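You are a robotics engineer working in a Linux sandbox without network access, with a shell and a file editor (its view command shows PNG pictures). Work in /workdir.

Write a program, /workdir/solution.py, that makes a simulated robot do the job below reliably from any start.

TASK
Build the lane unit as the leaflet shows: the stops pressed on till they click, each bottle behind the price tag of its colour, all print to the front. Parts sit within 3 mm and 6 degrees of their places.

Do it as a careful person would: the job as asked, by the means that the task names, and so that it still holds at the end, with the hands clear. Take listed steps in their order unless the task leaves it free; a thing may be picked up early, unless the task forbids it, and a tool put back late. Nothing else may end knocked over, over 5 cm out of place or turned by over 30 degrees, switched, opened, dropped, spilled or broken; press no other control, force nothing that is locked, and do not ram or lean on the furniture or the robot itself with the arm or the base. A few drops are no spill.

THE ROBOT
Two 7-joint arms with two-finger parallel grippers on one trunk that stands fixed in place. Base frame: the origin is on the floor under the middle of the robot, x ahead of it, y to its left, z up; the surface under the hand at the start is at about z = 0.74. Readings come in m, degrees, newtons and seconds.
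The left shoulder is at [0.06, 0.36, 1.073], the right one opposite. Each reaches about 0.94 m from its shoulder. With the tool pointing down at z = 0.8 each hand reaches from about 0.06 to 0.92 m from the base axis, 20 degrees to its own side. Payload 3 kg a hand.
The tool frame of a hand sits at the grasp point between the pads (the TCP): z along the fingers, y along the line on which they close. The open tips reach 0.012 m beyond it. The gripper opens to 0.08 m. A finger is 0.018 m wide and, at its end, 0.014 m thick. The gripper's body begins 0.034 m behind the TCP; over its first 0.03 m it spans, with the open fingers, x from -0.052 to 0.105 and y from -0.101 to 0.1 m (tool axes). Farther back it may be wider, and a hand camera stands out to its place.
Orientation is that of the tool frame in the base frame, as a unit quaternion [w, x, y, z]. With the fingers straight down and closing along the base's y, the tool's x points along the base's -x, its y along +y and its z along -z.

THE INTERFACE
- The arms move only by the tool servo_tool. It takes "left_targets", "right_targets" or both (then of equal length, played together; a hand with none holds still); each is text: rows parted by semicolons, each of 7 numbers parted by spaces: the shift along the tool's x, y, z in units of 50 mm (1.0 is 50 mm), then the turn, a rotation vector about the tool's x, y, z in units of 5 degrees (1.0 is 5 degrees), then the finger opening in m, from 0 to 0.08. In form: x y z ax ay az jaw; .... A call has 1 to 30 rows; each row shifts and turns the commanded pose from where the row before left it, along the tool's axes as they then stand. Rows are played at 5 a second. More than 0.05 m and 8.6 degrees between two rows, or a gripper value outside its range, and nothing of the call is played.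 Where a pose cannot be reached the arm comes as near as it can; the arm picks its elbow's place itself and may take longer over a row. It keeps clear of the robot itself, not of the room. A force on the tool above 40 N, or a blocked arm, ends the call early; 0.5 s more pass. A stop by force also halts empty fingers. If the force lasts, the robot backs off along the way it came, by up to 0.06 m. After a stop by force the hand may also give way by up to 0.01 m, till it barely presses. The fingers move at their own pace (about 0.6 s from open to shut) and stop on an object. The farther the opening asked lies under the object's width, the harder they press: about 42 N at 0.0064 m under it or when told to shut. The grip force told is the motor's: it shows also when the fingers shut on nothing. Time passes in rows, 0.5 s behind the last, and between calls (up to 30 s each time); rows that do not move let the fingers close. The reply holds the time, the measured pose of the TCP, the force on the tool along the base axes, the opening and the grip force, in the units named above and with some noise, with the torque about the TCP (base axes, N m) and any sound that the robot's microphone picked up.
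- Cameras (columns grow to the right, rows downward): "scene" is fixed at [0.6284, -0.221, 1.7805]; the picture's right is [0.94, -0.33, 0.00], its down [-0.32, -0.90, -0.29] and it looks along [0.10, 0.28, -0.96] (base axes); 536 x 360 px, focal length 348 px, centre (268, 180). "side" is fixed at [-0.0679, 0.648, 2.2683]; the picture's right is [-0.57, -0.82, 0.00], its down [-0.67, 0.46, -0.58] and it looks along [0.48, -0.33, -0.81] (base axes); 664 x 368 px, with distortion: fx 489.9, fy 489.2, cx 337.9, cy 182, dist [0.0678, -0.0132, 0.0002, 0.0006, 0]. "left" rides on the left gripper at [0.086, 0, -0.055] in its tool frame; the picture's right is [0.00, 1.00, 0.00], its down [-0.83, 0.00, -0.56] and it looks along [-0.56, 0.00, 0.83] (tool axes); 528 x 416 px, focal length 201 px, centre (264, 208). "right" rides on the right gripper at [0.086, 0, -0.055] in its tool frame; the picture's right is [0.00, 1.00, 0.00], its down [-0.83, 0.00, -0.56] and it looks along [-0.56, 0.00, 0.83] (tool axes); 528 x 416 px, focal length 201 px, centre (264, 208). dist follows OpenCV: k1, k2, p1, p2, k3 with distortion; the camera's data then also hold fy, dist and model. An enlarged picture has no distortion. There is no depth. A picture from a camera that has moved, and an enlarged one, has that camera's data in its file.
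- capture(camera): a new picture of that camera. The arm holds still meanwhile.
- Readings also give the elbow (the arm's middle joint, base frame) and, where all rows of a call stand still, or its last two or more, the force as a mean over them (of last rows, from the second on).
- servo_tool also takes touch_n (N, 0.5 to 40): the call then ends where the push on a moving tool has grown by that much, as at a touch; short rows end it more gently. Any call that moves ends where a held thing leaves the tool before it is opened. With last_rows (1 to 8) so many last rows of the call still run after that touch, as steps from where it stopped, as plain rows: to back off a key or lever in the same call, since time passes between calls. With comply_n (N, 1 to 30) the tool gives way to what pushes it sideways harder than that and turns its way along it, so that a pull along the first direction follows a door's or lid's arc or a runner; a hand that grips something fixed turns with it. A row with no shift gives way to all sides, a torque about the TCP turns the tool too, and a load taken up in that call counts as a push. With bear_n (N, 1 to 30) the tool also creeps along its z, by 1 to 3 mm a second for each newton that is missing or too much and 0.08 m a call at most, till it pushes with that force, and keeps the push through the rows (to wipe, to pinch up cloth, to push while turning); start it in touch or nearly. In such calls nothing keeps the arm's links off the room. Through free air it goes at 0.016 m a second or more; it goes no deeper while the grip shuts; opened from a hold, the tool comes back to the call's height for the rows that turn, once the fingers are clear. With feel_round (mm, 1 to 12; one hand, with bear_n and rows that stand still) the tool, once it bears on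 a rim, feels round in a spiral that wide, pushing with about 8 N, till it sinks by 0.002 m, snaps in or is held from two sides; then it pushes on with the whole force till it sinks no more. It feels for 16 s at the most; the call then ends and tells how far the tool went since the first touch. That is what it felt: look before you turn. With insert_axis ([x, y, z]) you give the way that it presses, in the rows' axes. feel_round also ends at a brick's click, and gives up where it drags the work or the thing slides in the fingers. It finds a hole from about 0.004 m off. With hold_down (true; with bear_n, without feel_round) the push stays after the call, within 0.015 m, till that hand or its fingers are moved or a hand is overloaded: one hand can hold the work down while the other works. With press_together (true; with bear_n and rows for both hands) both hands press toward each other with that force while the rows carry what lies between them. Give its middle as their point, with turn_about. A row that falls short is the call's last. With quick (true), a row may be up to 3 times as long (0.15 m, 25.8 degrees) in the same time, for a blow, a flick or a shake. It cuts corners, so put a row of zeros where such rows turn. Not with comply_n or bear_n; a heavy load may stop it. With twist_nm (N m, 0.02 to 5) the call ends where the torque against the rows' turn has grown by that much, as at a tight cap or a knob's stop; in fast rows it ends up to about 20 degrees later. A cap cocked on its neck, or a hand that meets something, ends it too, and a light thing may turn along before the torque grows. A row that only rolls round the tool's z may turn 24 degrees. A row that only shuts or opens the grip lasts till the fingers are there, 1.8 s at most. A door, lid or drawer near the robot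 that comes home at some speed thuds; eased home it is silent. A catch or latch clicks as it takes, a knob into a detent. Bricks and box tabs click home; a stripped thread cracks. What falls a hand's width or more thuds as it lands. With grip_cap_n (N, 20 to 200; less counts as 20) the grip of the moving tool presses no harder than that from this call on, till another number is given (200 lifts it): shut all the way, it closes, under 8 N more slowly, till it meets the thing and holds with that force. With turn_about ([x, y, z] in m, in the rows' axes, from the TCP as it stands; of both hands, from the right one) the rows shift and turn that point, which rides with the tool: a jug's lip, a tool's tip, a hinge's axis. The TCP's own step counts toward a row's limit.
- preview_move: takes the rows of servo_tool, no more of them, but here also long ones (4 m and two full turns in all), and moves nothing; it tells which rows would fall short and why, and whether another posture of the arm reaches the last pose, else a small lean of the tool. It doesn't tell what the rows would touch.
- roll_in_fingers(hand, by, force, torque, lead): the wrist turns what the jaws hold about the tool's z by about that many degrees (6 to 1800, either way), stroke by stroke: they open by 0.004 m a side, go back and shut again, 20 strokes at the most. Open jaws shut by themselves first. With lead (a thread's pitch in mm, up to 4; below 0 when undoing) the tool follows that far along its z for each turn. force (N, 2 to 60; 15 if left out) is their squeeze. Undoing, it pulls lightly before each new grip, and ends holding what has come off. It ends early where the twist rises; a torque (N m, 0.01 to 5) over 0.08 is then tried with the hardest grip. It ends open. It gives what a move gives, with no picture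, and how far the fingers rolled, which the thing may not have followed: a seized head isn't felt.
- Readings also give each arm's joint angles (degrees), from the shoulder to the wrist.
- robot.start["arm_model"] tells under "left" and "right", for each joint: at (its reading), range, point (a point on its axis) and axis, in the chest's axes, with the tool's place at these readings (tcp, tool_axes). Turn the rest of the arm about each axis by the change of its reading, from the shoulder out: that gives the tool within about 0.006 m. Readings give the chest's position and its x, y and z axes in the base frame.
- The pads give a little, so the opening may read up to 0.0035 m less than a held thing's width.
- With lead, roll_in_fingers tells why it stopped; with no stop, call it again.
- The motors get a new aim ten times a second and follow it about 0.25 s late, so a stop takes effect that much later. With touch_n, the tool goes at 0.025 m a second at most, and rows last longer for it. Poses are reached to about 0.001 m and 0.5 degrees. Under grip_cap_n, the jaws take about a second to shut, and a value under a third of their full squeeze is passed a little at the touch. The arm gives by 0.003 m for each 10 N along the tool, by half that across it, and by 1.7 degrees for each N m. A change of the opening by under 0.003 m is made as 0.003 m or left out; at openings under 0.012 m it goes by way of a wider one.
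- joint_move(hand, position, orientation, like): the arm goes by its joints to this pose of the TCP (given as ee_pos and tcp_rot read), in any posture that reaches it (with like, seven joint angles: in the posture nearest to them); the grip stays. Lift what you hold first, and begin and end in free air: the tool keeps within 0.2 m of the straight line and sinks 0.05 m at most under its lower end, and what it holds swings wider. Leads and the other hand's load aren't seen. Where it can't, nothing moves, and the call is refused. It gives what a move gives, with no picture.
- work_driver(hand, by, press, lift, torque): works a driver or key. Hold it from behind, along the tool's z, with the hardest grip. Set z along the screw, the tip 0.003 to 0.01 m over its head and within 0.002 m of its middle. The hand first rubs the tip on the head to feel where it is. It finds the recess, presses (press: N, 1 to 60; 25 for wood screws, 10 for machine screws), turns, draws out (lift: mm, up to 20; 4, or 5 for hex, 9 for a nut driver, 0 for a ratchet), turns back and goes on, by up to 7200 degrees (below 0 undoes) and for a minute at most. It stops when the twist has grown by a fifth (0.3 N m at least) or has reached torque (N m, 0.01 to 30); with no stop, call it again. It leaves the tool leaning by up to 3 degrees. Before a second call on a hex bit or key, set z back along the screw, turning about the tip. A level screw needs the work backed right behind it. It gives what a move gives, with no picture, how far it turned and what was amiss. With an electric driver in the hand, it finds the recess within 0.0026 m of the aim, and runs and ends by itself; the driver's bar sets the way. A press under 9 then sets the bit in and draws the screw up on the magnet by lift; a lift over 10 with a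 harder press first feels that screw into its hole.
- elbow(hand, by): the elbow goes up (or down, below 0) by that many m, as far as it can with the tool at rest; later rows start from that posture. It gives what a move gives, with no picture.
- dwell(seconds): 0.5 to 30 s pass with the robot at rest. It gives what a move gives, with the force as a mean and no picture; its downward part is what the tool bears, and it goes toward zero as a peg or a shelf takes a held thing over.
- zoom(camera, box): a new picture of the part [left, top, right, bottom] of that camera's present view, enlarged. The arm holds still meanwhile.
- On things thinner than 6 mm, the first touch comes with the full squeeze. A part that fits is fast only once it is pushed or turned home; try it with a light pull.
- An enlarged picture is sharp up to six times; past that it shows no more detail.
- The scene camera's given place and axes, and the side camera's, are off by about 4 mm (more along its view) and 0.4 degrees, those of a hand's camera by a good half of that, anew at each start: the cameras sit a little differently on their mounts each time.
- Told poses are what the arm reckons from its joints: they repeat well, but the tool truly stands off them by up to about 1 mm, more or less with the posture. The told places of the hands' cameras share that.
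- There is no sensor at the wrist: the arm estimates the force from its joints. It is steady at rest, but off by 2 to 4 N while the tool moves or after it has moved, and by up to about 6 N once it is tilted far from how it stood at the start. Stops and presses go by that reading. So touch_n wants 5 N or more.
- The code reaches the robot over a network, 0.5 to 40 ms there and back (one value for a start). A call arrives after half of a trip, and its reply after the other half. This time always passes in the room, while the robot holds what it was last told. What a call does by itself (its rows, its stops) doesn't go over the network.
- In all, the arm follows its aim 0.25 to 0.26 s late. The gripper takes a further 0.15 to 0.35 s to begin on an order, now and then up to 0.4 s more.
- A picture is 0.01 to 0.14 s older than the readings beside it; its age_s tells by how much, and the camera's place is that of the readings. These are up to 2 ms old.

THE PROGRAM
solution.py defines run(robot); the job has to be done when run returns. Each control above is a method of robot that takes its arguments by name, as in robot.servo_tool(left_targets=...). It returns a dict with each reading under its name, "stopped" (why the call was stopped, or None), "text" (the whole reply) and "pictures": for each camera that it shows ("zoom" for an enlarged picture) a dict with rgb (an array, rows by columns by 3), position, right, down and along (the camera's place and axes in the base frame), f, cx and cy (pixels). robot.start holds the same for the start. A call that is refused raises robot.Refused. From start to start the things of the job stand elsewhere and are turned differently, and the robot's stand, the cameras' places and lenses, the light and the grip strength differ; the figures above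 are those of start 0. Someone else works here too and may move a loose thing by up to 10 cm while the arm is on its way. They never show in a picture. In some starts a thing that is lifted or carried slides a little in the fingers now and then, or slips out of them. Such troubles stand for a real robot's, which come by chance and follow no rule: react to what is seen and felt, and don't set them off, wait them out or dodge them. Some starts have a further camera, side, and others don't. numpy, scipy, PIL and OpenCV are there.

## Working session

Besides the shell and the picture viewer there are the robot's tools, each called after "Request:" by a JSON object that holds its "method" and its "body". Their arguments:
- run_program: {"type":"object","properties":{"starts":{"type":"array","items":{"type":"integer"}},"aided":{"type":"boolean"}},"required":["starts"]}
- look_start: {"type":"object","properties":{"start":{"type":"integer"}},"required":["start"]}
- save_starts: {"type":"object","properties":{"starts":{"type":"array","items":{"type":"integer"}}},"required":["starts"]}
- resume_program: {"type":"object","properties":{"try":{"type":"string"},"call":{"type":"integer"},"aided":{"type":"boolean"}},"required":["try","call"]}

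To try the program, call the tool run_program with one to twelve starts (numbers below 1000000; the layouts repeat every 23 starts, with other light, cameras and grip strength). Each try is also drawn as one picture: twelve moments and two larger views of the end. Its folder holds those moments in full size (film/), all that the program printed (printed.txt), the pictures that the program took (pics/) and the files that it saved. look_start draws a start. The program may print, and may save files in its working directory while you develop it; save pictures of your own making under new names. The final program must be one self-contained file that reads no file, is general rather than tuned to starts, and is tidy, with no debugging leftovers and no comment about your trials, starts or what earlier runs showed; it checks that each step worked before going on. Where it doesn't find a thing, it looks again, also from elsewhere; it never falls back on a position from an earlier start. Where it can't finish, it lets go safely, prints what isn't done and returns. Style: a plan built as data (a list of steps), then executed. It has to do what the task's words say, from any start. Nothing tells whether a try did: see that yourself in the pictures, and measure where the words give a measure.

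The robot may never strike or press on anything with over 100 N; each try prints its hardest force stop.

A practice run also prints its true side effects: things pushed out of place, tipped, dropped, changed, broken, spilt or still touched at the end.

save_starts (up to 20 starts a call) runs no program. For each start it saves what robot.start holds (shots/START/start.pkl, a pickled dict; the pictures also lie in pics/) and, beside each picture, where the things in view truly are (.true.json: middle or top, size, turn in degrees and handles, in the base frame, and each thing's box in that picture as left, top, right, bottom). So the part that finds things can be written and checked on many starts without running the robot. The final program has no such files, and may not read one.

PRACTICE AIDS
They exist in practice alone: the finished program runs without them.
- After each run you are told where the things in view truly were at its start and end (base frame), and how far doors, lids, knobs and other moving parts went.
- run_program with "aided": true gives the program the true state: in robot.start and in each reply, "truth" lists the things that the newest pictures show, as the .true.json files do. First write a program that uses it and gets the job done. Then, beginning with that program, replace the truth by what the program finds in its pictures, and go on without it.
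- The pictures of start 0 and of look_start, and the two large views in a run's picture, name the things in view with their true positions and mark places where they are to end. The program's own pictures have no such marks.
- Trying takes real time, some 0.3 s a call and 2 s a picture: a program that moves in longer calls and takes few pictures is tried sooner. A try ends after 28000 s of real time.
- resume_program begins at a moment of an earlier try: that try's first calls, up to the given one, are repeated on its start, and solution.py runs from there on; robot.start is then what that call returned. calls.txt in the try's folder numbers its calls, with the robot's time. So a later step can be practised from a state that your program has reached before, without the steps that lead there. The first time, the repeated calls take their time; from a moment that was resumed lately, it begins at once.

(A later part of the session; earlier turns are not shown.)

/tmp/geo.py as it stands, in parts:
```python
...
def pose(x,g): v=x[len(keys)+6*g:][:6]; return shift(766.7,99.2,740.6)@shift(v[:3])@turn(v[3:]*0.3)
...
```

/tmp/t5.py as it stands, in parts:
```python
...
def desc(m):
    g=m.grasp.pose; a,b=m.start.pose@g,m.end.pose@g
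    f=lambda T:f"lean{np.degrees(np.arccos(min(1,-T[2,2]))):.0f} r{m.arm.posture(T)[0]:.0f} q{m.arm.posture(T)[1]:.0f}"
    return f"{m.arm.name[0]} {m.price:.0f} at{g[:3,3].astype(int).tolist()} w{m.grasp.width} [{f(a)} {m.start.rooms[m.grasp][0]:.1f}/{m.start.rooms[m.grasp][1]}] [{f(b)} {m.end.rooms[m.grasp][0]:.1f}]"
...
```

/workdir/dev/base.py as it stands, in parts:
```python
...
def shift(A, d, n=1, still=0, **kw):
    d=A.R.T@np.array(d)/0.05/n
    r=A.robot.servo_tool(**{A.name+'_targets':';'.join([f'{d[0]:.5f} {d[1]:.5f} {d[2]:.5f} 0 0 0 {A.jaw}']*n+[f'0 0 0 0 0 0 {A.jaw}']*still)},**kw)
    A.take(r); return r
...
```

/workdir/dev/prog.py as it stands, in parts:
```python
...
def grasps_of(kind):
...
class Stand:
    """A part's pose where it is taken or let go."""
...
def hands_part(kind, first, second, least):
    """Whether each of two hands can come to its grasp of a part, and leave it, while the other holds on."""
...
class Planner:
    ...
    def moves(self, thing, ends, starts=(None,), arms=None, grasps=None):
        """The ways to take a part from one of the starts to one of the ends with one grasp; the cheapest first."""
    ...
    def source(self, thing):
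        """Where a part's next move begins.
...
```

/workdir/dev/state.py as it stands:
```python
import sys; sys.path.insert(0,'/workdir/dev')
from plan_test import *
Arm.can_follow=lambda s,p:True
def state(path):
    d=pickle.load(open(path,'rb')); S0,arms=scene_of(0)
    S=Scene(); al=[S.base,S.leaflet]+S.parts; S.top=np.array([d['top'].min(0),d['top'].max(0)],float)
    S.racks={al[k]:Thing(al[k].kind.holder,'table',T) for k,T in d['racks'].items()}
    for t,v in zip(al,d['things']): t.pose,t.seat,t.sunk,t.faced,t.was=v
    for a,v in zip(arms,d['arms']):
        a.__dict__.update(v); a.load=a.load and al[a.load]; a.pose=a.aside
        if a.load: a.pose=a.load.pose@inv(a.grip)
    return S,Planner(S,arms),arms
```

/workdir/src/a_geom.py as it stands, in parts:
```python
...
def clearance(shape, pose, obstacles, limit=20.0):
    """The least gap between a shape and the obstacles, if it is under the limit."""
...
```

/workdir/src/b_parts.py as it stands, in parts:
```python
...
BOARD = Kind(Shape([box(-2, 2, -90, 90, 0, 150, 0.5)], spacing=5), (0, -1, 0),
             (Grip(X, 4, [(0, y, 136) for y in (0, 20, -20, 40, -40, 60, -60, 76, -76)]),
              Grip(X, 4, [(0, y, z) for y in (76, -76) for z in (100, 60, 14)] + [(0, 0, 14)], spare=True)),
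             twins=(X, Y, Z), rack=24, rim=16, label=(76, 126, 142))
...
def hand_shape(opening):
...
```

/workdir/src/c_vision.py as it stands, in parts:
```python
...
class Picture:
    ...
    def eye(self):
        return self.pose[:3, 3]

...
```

View /workdir/runs/025_start92/film.png

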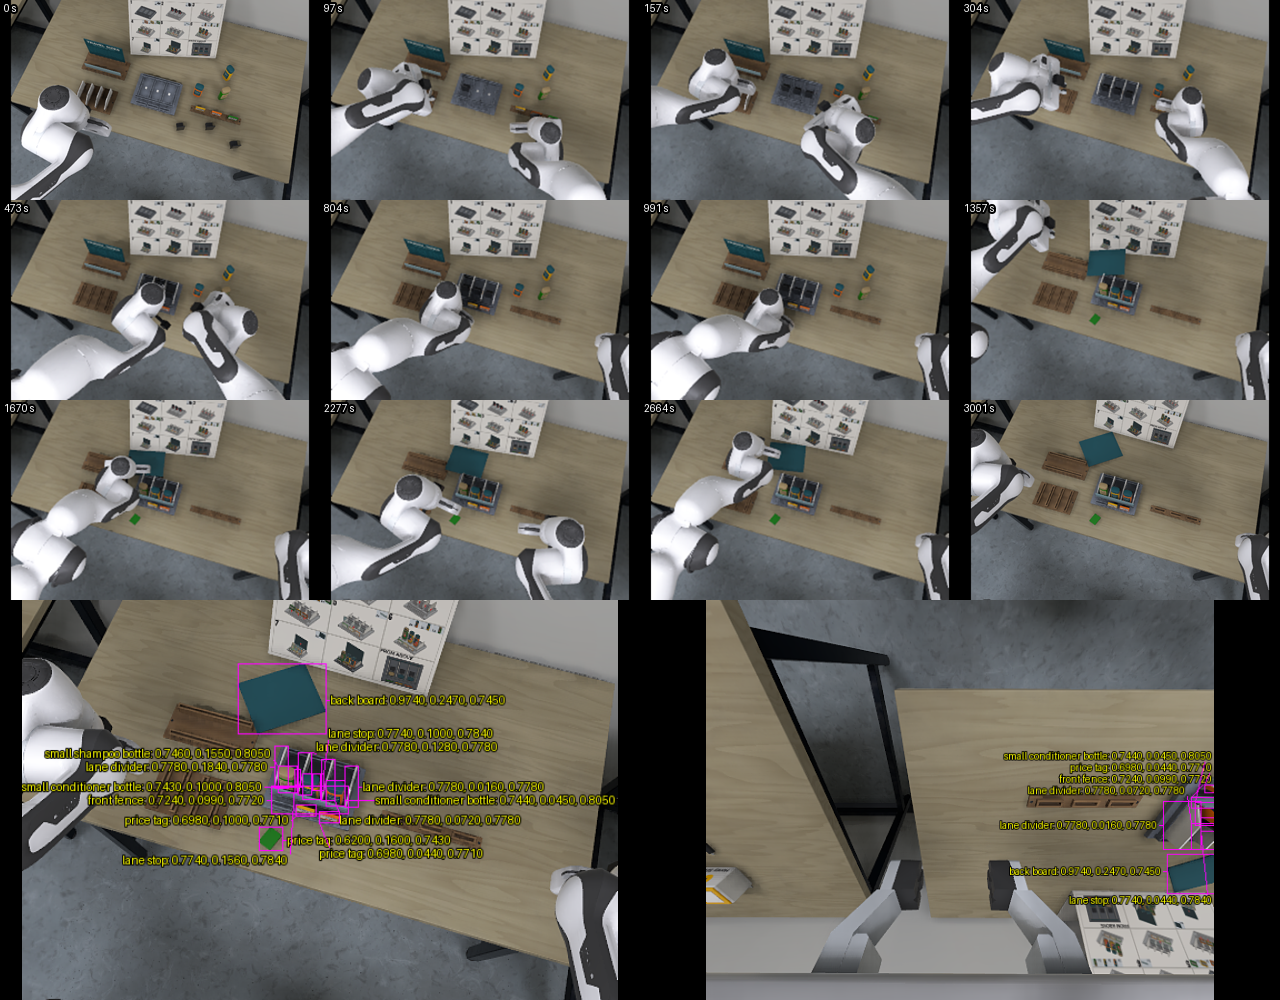

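```bash
cd /workdir && awk '{n=substr($1,2)+0} n>=570' runs/025_start95/log.txt | grep -E 'ROUTE|TROUBLE|DROPPED|leaflet|stopped.*(force|block)|find|in_hand|SWING' | awk '!/find/ || ++k%2==0' | cut -c1-190; echo; awk '{n=substr($1,2)+0} n>=625 && n<830' runs/025_start93/log.txt | grep -E 'ROUTE|TROUBLE|DROPPED|leaflet|stopped.*(force|block)|find|in_hand' | cut -c1-190 | head -24
```

```text
[579] DROPPED board/teal (835.1 133.0 792.4)(-5.1 -0.3 -0.2)
[579] TROUBLE dropped on purpose
[599] find board/teal sup 0.62 e 0.67 len 16.9 (946.3 183.3 741.1)(-0.8 -62.2 -1.3)  ODD 9s TRUTH d(-0.1 1.0 0.1) yaw -92.0 tilt 62
[599] ROUTE board/teal left 32 (16 25 141) w0 lean25 r627 q(10 30 19) -> lean25 r661 q(-14 38 -31) DRAG (0 420) 1s
[643] find board/teal sup 0.46 e 0.66 len 10.6 (822.3 198.2 802.8)(-6.9 107.1 -9.0)  ODD 6s TRUTH d(-1.2 -0.4 0.6) yaw -90.0 tilt 73
[652] ROUTE board/teal left 41 (17 24 7) w0 lean25 r637 q(-2 31 -3) -> lean25 r658 q(-21 41 -47) DRAG (0 405) 1s
[657] ROUTE board/teal left 65 (-17 -23 30) w0 lean25 r660 q(-2 34 -3) -> lean25 r679 q(-19 44 -45) DRAG (0 405) 3s
[699] find board/teal sup 0.76 e 0.88 len 15.3 (874.4 615.6 758.8)(95.2 -39.7 85.8) UNFACED ODD 12s TRUTH d(1.2 0.4 -0.5) yaw -146.0 tilt 90
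[705] ROUTE board/teal left 37 (17 74 47) w0 lean25 r649 q(2 30 4) -> lean25 r585 q(-7 20 -12) DRAG (-92 77) 1s
[720] find board/teal sup 0.73 e 0.86 len 14.5 (875.1 614.9 757.9)(95.3 -39.6 86.0) UNFACED ODD 5s TRUTH d(1.1 -0.2 -1.3) yaw -146.0 tilt 90
[726] ROUTE board/teal left 36 (17 74 47) w0 lean25 r650 q(2 30 4) -> lean25 r585 q(-7 20 -12) DRAG (-92 77) 1s
[743] find board/teal sup 0.75 e 0.88 len 14.5 (875.6 616.3 757.9)(95.3 -39.6 85.9) UNFACED ODD 10s TRUTH d(0.7 0.2 -1.4) yaw -146.0 tilt 90
[749] ROUTE board/teal left 38 (17 74 47) w0 lean25 r651 q(2 30 4) -> lean25 r587 q(-7 20 -12) DRAG (-92 77) 1s
[764] find board/teal sup 0.75 e 0.87 len 14.4 (876.6 617.2 758.0)(95.5 -39.7 86.1) UNFACED ODD 11s TRUTH d(0.8 0.2 -1.4) yaw -146.0 tilt 90
[770] ROUTE board/teal left 38 (17 74 47) w0 lean25 r653 q(2 30 4) -> lean25 r588 q(-7 20 -12) DRAG (-92 77) 1s
[785] find board/teal sup 0.74 e 0.88 len 14.5 (876.8 617.4 758.0)(95.5 -39.6 86.2) UNFACED ODD 12s TRUTH d(1.1 0.4 -1.3) yaw -146.0 tilt 90
[791] ROUTE board/teal left 37 (17 74 47) w0 lean25 r651 q(2 30 4) -> lean25 r587 q(-7 20 -12) DRAG (-92 77) 1s
[808] find board/teal sup 0.76 e 0.90 len 14.4 (878.3 618.3 757.6)(95.4 -39.6 86.4) UNFACED ODD 6s TRUTH d(0.7 0.4 -0.6) yaw -146.0 tilt 90
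[814] ROUTE board/teal left 39 (17 74 47) w0 lean25 r654 q(2 31 4) -> lean25 r590 q(-7 21 -12) DRAG (-92 77) 1s
[829] find board/teal sup 0.77 e 0.90 len 14.5 (879.1 618.8 756.8)(95.3 -39.8 86.4) UNFACED ODD 4s TRUTH d(1.4 -0.1 -1.4) yaw -146.0 tilt 90
[835] ROUTE board/teal left 39 (17 74 47) w0 lean25 r654 q(2 31 3) -> lean25 r590 q(-7 21 -12) DRAG (-92 77) 1s
[841] TROUBLE the part cannot be brought to its place
[851] find board/teal sup 0.76 e 0.88 len 14.5 (879.6 619.3 757.6)(95.5 -39.7 86.5) UNFACED ODD 4s TRUTH d(1.1 0.4 -0.6) yaw -146.0 tilt 90
[857] ROUTE board/teal left 40 (17 74 47) w0 lean25 r655 q(2 31 4) -> lean25 r598 q(-5 22 -9) DRAG (-80 67) 1s
[872] find board/teal sup 0.75 e 0.86 len 14.6 (880.1 619.4 757.4)(95.6 -39.8 86.6) UNFACED ODD 4s TRUTH d(0.7 -0.4 -1.0) yaw -146.0 tilt 90
[878] ROUTE board/teal left 41 (17 74 47) w0 lean25 r656 q(2 31 3) -> lean25 r599 q(-5 22 -9) DRAG (-80 67) 1s
[893] find board/teal sup 0.73 e 0.83 len 14.6 (880.7 619.4 756.8)(95.5 -39.6 86.9) UNFACED ODD 5s TRUTH d(1.5 -0.2 -1.3) yaw -145.0 tilt 90
[899] ROUTE board/teal left 41 (17 74 47) w0 lean25 r657 q(2 31 4) -> lean25 r600 q(-5 22 -9) DRAG (-80 67) 2s
[914] find board/teal sup 0.76 e 0.92 len 14.6 (882.1 623.6 744.7)(95.9 -45.6 94.0) UNFACED ODD 7s TRUTH d(1.2 0.6 -0.4) yaw -143.0 tilt 90
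[920] ROUTE board/teal left 58 (17 53 25) w0 lean25 r674 q(0 33 0) -> lean25 r661 q(-4 30 -7) DRAG (-30 52) 1s
[936] find board/teal sup 0.80 e 0.93 len 11.4 (854.0 674.5 741.7)(95.2 -48.3 94.9) UNFACED ODD 3s TRUTH d(0.4 1.1 -0.6) yaw -144.0 tilt 90
[942] ROUTE board/teal left 36 (17 79 99) w0 lean25 r672 q(-21 37 -45) -> lean25 r416 q(-83 16 -121) DRAG (-290 13) 2s
[976] find board/teal sup 0.60 e 0.69 len 15.7 (565.9 689.6 742.0)(94.3 -48.9 94.3) UNFACED  5s TRUTH d(0.1 0.3 0.0) yaw -145.0 tilt 90
[985] ROUTE board/teal left 110 (0 76 14) w4 lean90 r436 q(-124 87 -85) -> lean88 r471 q(-99 81 47) PASS (0 -76 136) w4 9s
[990] SWING left (-85 12 78 121 -13 57 0)(600.6 450.8 1029.7)(0.5 -179.8 -0.0) (-17 2 8 122 -0 56 -10)
[995] ROUTE board/teal left 111 (0 76 14) w4 lean90 r415 q(-146 87 -88) -> lean79 r499 q(-77 85 53) PASS (0 -76 136) w4 2s
[1012] in_hand board/teal sup 0.65 e 0.81 len 6.4 slid (-6.1 0.1 -9.7)(0.1 -0.0 -0.1) on base (-167.2 46.6 95.9)(41.5 16.4 -6.6) UNFACED
[1022] ROUTE board/teal right 64 (-0 -76 136) w4 - -> lean5 r600 q(-4 78 -43) PASS (0 60 136) w4 0s
[1029] in_hand board/teal sup 0.58 e 0.88 len 6.8 slid (-1.4 -0.3 -1.2)(-0.3 1.6 0.0) on base (-150.3 -15.8 137.1)(-1.6 0.3 -10.4) UNFACED
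[1039] ROUTE board/teal left 9 (-0 60 136) w4 - -> lean35 r688 q(-37 73 85) final 0s
[1047] in_hand board/teal sup 0.71 e 0.87 len 7.8 slid (35.9 0.1 165.3)(0.2 178.6 -0.1) on base (68.0 5.8 207.8)(175.4 0.2 -0.2) 
[1048] ROUTE board/teal NONE 0s
[1048] TROUBLE no grasp suits the part
[1048] ROUTE board/teal NONE 0s
[1048] TROUBLE no grasp suits the part
[1048] ROUTE board/teal NONE 0s
[1048] TROUBLE no grasp suits the part
[1048] TROUBLE GIVEN UP board/teal (831.5 104.6 966.8)(175.4 -0.3 -0.2)
[1077] ROUTE divider/white left 2 (12 0 43) w4 lean0 r665 q(0 64 14) -> lean0 r666 q(0 64 13) final 0s
[1097] in_hand divider/white sup 0.92 e 0.90 len 3.8 slid (0.7 0.1 -3.0)(-0.2 -0.7 -0.3) on base (12.4 84.2 41.3)(0.2 -1.0 0.3) 
[1110] in_hand divider/white sup 0.98 e 0.99 len 2.6 slid (-0.3 -0.0 -0.6)(-0.0 -1.0 0.0) on base (14.0 84.0 17.0)(-0.0 -0.8 0.2) 
[1114] in_hand divider/white sup 0.92 e 0.93 len 3.9 slid (0.8 -0.1 0.5)(0.1 0.5 0.2) on base (12.9 83.6 39.7)(-0.1 -0.2 0.0) 
[1126] ROUTE divider/white left 4 (12 0 43) w4 lean5 r664 q(2 58 19) -> lean5 r665 q(2 58 19) final 0s
[1146] in_hand divider/white sup 0.72 e 0.85 len 5.0 slid (0.7 -0.1 0.7)(-0.3 0.6 -0.1) on base (12.3 26.9 39.0)(0.6 0.8 0.1) 
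[1163] in_hand divider/white sup 0.64 e 0.94 len 3.0 slid (-1.2 0.0 -0.7)(-0.3 0.3 -0.1) on base (13.9 27.9 15.6)(0.6 0.1 0.2) 

[632] DROPPED board/teal (854.9 138.1 792.7)(-2.8 -2.0 0.0)
[632] TROUBLE dropped on purpose
[643] find board/teal sup 0.74 e 0.87 len 15.2 (827.4 174.0 748.1)(37.4 -48.9 67.9) UNFACED ODD 17s TRUTH d(-0.3 -0.2 1.2) yaw -15.0 tilt 58
[652] find board/teal sup 0.70 e 0.79 len 15.2 (827.7 174.2 747.1)(37.5 -48.9 67.9) UNFACED ODD 12s TRUTH d(0.2 0.0 0.3) yaw -15.0 tilt 58
[652] ROUTE board/teal left 54 (14 -23 150) w0 lean25 r657 q(-6 36 -13) -> lean25 r616 q(-26 38 -58) DRAG (0 390) 5s
[671] find board/teal LOST None UNFACED  3s 
[677] find board/teal LOST None UNFACED  7s 
[683] find board/teal LOST None UNFACED  6s 
[689] find board/teal LOST None UNFACED  8s 
[695] find board/teal LOST None UNFACED  10s 
[701] find board/teal LOST None UNFACED  8s 
[701] TROUBLE the part is nowhere to be seen
[710] find board/teal LOST None UNFACED  6s 
[716] find board/teal LOST None UNFACED  6s 
[722] find board/teal LOST None UNFACED  11s 
[728] find board/teal LOST None UNFACED  6s 
[734] find board/teal LOST None UNFACED  13s 
[740] find board/teal LOST None UNFACED  13s 
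[740] TROUBLE the part is nowhere to be seen
[749] find board/teal LOST None UNFACED  9s 
[755] find board/teal LOST None UNFACED  4s 
[761] find board/teal LOST None UNFACED  6s 
[767] find board/teal LOST None UNFACED  8s 
[773] find board/teal LOST None UNFACED  8s 
```

View /workdir/runs/025_start93/film.png

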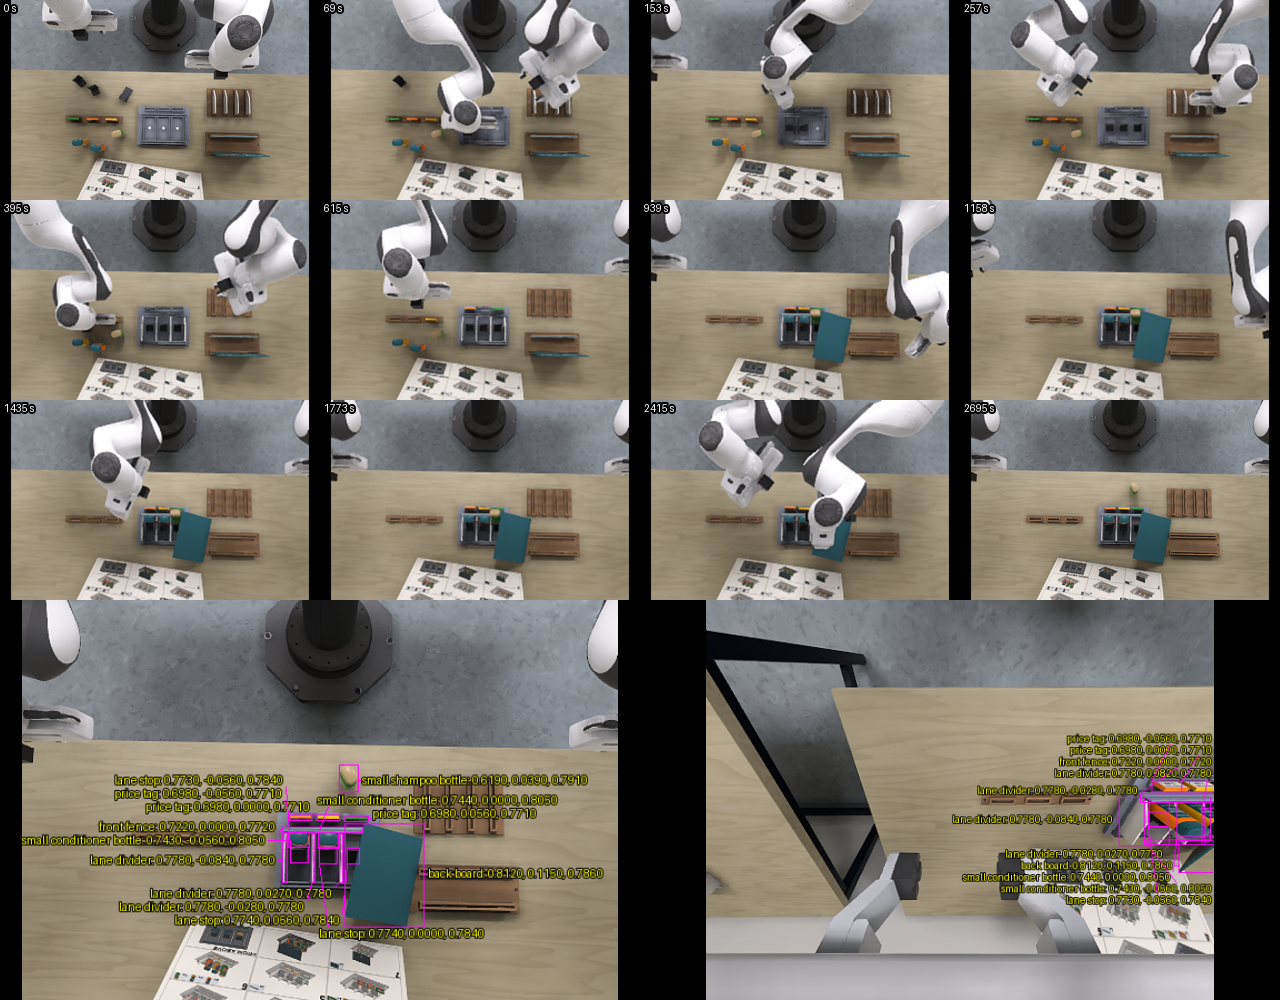

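```bash
cd /workdir && ls runs/025_start95/state10*; cat > /tmp/t34.py <<'EOF'
import sys; sys.path.insert(0,'/workdir/dev')
from state import *
S,P,arms=state('/workdir/runs/025_start95/state1048.pkl')
t=S.parts[0]; goal=Stand(S.base.pose@shift(67.5,0,14),(20,12))
src=P.source(t); g=src['grasps'][0]; print(p_(g.pose),g.pose.round(2))
gives=list(islice(P.moves(t,[None],**src),400)); print(len(gives))
last=next(P.moves(t,[goal])); print(desc(last))
mv=P.moves(t,[None],arms=[arms[1]],grasps=grasps_of(BOARD)[::3])
tk=[m for m in mv if hands_part(BOARD,m.grasp,last.grasp,12)]; print(len(tk))
print([(k,tuple(m.grasp.pose[:3,3].round().astype(int).tolist())) for k,m in enumerate(tk) if hands_part(BOARD,g,m.grasp,7)])
print(clearance(hand_shape(18),g.pose,[(BOARD.shape,np.eye(4))],3))
EOF
OMP_NUM_THREADS=1 python3 /tmp/t34.py; for r in 100 94 101; do echo "== $r"; sed -n '/DROPPED/,$p' runs/025_start$r/log.txt | grep -E 'ROUTE|TROUBLE|DROPPED|stopped.*(force|block)|sits board' | cut -c1-170; done
```

```text
runs/025_start95/state101.pkl
runs/025_start95/state1048.pkl
runs/025_start95/state1077.pkl
(0.0 -66.9 24.2)(-28.4 28.6 86.8) [[-0.000e+00 -1.000e+00  0.000e+00  2.000e-02]
 [ 8.100e-01 -0.000e+00  5.900e-01 -6.688e+01]
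 [-5.900e-01  0.000e+00  8.100e-01  2.416e+01]
 [ 0.000e+00  0.000e+00  0.000e+00  1.000e+00]]
1
l 12 (0 60 136) w4 - -> lean35 r689 q(-37 73 85) via
39
[]
0.8382131831976665
== 100
[608] DROPPED board/teal (864.9 207.7 807.5)(-1.6 -2.7 0.3)
[608] TROUBLE dropped on purpose
[623] ROUTE board/teal left 35 (17 1 137) w0 lean25 r641 q(4 29 8) -> lean25 r652 q(-9 32 -18) DRAG (0 210) 2s
[628] ROUTE board/teal left 35 (-17 3 15) w0 lean25 r642 q(4 30 8) -> lean25 r654 q(-9 32 -18) DRAG (0 210) 2s
[649] ROUTE board/teal left 33 (17 3 7) w0 lean25 r636 q(5 29 9) -> lean25 r644 q(-8 31 -16) DRAG (0 195) 2s
[652] ROUTE board/teal left 33 (-17 -8 11) w0 lean25 r640 q(5 29 9) -> lean25 r646 q(-8 31 -15) DRAG (0 195) 1s
[673] ROUTE board/teal left 33 (17 3 7) w0 lean25 r636 q(5 29 9) -> lean25 r644 q(-8 31 -16) DRAG (0 195) 2s
[676] ROUTE board/teal left 33 (-17 -8 11) w0 lean25 r640 q(5 29 9) -> lean25 r647 q(-8 31 -15) DRAG (0 195) 3s
[697] ROUTE board/teal left 34 (17 3 7) w0 lean25 r638 q(5 29 9) -> lean25 r646 q(-8 31 -16) DRAG (0 195) 1s
[700] ROUTE board/teal left 34 (-17 -8 11) w0 lean25 r642 q(5 30 9) -> lean25 r648 q(-8 31 -15) DRAG (0 195) 2s
[721] ROUTE board/teal left 34 (17 3 7) w0 lean25 r638 q(5 29 9) -> lean25 r646 q(-8 31 -16) DRAG (0 195) 2s
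[724] ROUTE board/teal left 35 (-17 -8 11) w0 lean25 r642 q(5 30 9) -> lean25 r649 q(-8 31 -15) DRAG (0 195) 1s
[730] TROUBLE the part cannot be brought to its place
[745] ROUTE board/teal left 34 (17 3 7) w0 lean25 r638 q(5 29 9) -> lean25 r646 q(-8 31 -16) DRAG (0 195) 3s
[748] ROUTE board/teal left 34 (-17 -8 11) w0 lean25 r642 q(5 30 9) -> lean25 r649 q(-8 31 -15) DRAG (0 195) 2s
[769] ROUTE board/teal left 37 (17 -4 138) w0 lean25 r644 q(4 30 9) -> lean25 r654 q(-9 32 -17) DRAG (0 210) 1s
[772] ROUTE board/teal left 37 (-17 -8 11) w0 lean25 r643 q(5 30 9) -> lean25 r653 q(-9 32 -17) DRAG (0 210) 1s
[793] ROUTE board/teal left 37 (17 3 8) w0 lean25 r641 q(4 29 9) -> lean25 r651 q(-9 32 -18) DRAG (0 210) 2s
[796] ROUTE board/teal left 38 (-17 -8 11) w0 lean25 r645 q(5 30 9) -> lean25 r654 q(-8 32 -17) DRAG (0 210) 1s
[817] ROUTE board/teal left 38 (17 -4 138) w0 lean25 r646 q(4 30 9) -> lean25 r656 q(-8 33 -17) DRAG (0 210) 1s
[820] ROUTE board/teal left 38 (-17 -8 11) w0 lean25 r645 q(5 30 9) -> lean25 r654 q(-8 32 -17) DRAG (0 210) 1s
[855] ROUTE board/teal left 29 (17 -10 111) w0 lean25 r678 q(-6 34 -11) -> lean25 r614 q(-11 22 -20) DRAG (-70 26) 1s
[886] ROUTE board/teal left 15 (17 1 73) w0 lean25 r672 q(-26 42 -60) -> lean25 r425 q(-70 21 -118) DRAG (-274 15) 2s
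[910] TROUBLE the part cannot be brought to its place
[929] ROUTE board/teal left 33 (0 76 136) w4 lean90 r470 q(-92 90 -80) -> lean55 r694 q(-59 71 79) final 0s
[975] sits board/teal True sup 0.82 e 0.87 len 6.5 ->  (67.5 -0.4 13.8)(-0.1 0.0 0.1) TRUTH d(0.2 0.3 0.6) yaw -90.0 tilt 0
[978] sits board/teal True sup 0.80 e 0.84 len 6.8 ->  (68.0 0.0 13.9)(0.0 -0.3 0.2) TRUTH d(0.3 0.3 0.6) yaw -90.0 tilt 0
[986] sits board/teal True sup 0.75 e 0.86 len 7.2 ->  (67.3 -0.3 13.8)(-0.0 0.2 0.2) TRUTH d(0.4 -0.2 -1.1) yaw -90.0 tilt 0
== 94
[496] DROPPED board/teal (870.4 295.8 804.8)(-0.7 -3.3 0.0)
[496] TROUBLE dropped on purpose
[508] ROUTE board/teal left 39 (17 -4 138) w0 lean25 r638 q(0 29 1) -> lean25 r662 q(-11 34 -22) DRAG (0 195) 3s
[513] ROUTE board/teal left 39 (-17 -8 11) w0 lean25 r637 q(1 29 1) -> lean25 r660 q(-11 34 -22) DRAG (0 195) 1s
[531] ROUTE board/teal left 39 (17 -4 138) w0 lean25 r639 q(0 29 1) -> lean25 r662 q(-11 34 -22) DRAG (0 195) 2s
[534] ROUTE board/teal left 39 (-17 -8 11) w0 lean25 r638 q(1 29 1) -> lean25 r660 q(-11 34 -22) DRAG (0 195) 1s
[552] ROUTE board/teal left 40 (17 -4 138) w0 lean25 r640 q(0 29 1) -> lean25 r664 q(-11 35 -22) DRAG (0 195) 1s
[555] ROUTE board/teal left 40 (-17 -8 11) w0 lean25 r639 q(1 29 1) -> lean25 r662 q(-11 34 -22) DRAG (0 195) 1s
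[573] ROUTE board/teal left 41 (17 -3 138) w0 lean25 r644 q(13 31 26) -> lean25 r664 q(1 33 2) DRAG (0 195) 5s
[576] ROUTE board/teal left 41 (-17 -8 11) w0 lean25 r641 q(1 29 1) -> lean25 r664 q(-11 35 -22) DRAG (0 195) 3s
[610] ROUTE board/teal left 36 (17 -54 111) w0 lean25 r678 q(6 34 11) -> lean25 r606 q(8 21 13) DRAG (-75 0) 1s
[639] ROUTE board/teal left 7 (17 0 68) w0 lean25 r663 q(3 30 6) -> lean25 r655 q(1 28 2) DRAG (-15 26) 1s
[647] TROUBLE the part cannot be brought to its place
[666] ROUTE board/teal left 14 (17 2 73) w0 lean25 r672 q(-27 44 -65) -> lean25 r433 q(-65 23 -117) DRAG (-267 0) 3s
[708] ROUTE board/teal left 103 (0 -20 136) w4 lean90 r487 q(-82 92 -77) -> lean44 r549 q(-47 71 81) PASS (0 -76 136) w4 0s
[737] ROUTE board/teal right 26 (-0 -76 136) w4 - -> lean70 r707 q(74 73 -104) final 0s
[746] ROUTE board/teal right 24 (0 -78 133) w4 - -> lean65 r706 q(69 71 -102) final 0s
[776] sits board/teal False sup 0.16 e 0.20 len 4.5 -> sup 0.58 e 0.80 len 7.4 (66.6 -1.2 12.5)(0.0 3.9 -0.2) TRUTH d(0.8 -1.9 -2.0) yaw -90.0 tilt 3
[784] sits board/teal True sup 0.69 e 0.84 len 8.6 ->  (67.6 -0.4 14.0)(-0.1 -0.0 -0.1) TRUTH d(0.9 -0.3 -0.7) yaw -90.0 tilt 0
[787] sits board/teal True sup 0.71 e 0.91 len 7.5 ->  (67.3 0.1 14.1)(0.1 0.1 -0.0) TRUTH d(1.1 -1.8 -0.3) yaw -90.0 tilt 0
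[795] sits board/teal True sup 0.78 e 0.90 len 7.1 ->  (67.1 -0.1 13.7)(0.0 0.3 0.1) TRUTH d(0.3 -0.8 -1.3) yaw -90.0 tilt 0
== 101
[594] DROPPED board/teal (831.7 -54.5 816.6)(-6.2 0.2 -0.2)
[594] TROUBLE dropped on purpose
[616] ROUTE board/teal right 26 (0 -76 136) w4 lean40 r690 q(42 73 84) -> lean40 r691 q(42 72 85) final 0s
[639] ROUTE board/teal right 10 (-0 -87 127) w4 - -> lean46 r690 q(48 72 80) final 0s
[663] sits board/teal True sup 0.30 e 0.35 len 4.9 ->  (68.9 0.0 15.5)(-0.5 -0.4 -0.3) TRUTH d(-1.5 0.9 1.0) yaw -90.0 tilt 3
[666] sits board/teal False sup 0.24 e 0.33 len 8.2 -> sup 0.54 e 0.72 len 9.2 (67.0 -0.3 13.5)(-0.1 3.2 0.0) TRUTH d(2.3 0.0 -2.3) yaw -90.0 tilt 3
[666] TROUBLE the part does not sit in its place
[666] ROUTE board/teal right 29 (0 -76 136) w4 lean45 r693 q(47 73 82) -> lean45 r695 q(47 73 82) final 0s
[671] ROUTE board/teal right 35 (0 -76 136) w4 lean45 r703 q(47 74 85) -> lean45 r695 q(47 73 82) final 0s
[674] ROUTE board/teal right 31 (0 -76 136) w4 lean45 r696 q(47 73 83) -> lean45 r695 q(47 73 82) final 0s
[692] ROUTE board/teal right 11 (-0 -69 134) w4 - -> lean45 r692 q(47 72 82) final 0s
[726] sits board/teal True sup 0.22 e 0.29 len 7.6 ->  (68.3 1.0 15.6)(-0.4 -0.2 -0.1) TRUTH d(-1.7 1.6 0.9) yaw -90.0 tilt 3
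[729] sits board/teal False sup 0.28 e 0.38 len 8.3 -> sup 0.66 e 0.86 len 9.0 (67.1 0.4 13.5)(0.0 2.6 -0.0) TRUTH d(1.8 0.8 -2.1) yaw -90.0 tilt 3
[729] TROUBLE the part does not sit in its place
[729] ROUTE board/teal right 30 (0 -76 136) w4 lean45 r694 q(47 73 82) -> lean45 r695 q(47 73 83) final 0s
[782] sits board/teal False sup 0.15 e 0.28 len 8.1 -> sup 0.67 e 0.94 len 8.3 (67.6 0.4 14.5)(0.1 -3.1 0.0) TRUTH d(0.6 1.4 1.3) yaw -90.0 tilt 3
[789] sits board/teal True sup 0.85 e 0.85 len 8.4 ->  (68.0 -0.3 14.1)(-0.1 -0.2 -0.0) TRUTH d(1.0 1.1 0.3) yaw -90.0 tilt 0
[792] sits board/teal True sup 0.86 e 0.90 len 9.1 ->  (68.0 -0.3 14.1)(-0.1 -0.2 -0.0) TRUTH d(1.1 0.8 0.0) yaw -90.0 tilt 0
[800] sits board/teal True sup 0.84 e 0.93 len 6.9 ->  (67.5 -0.1 13.9)(-0.1 0.1 0.0) TRUTH d(-0.0 -0.0 -1.3) yaw -90.0 tilt 0
```

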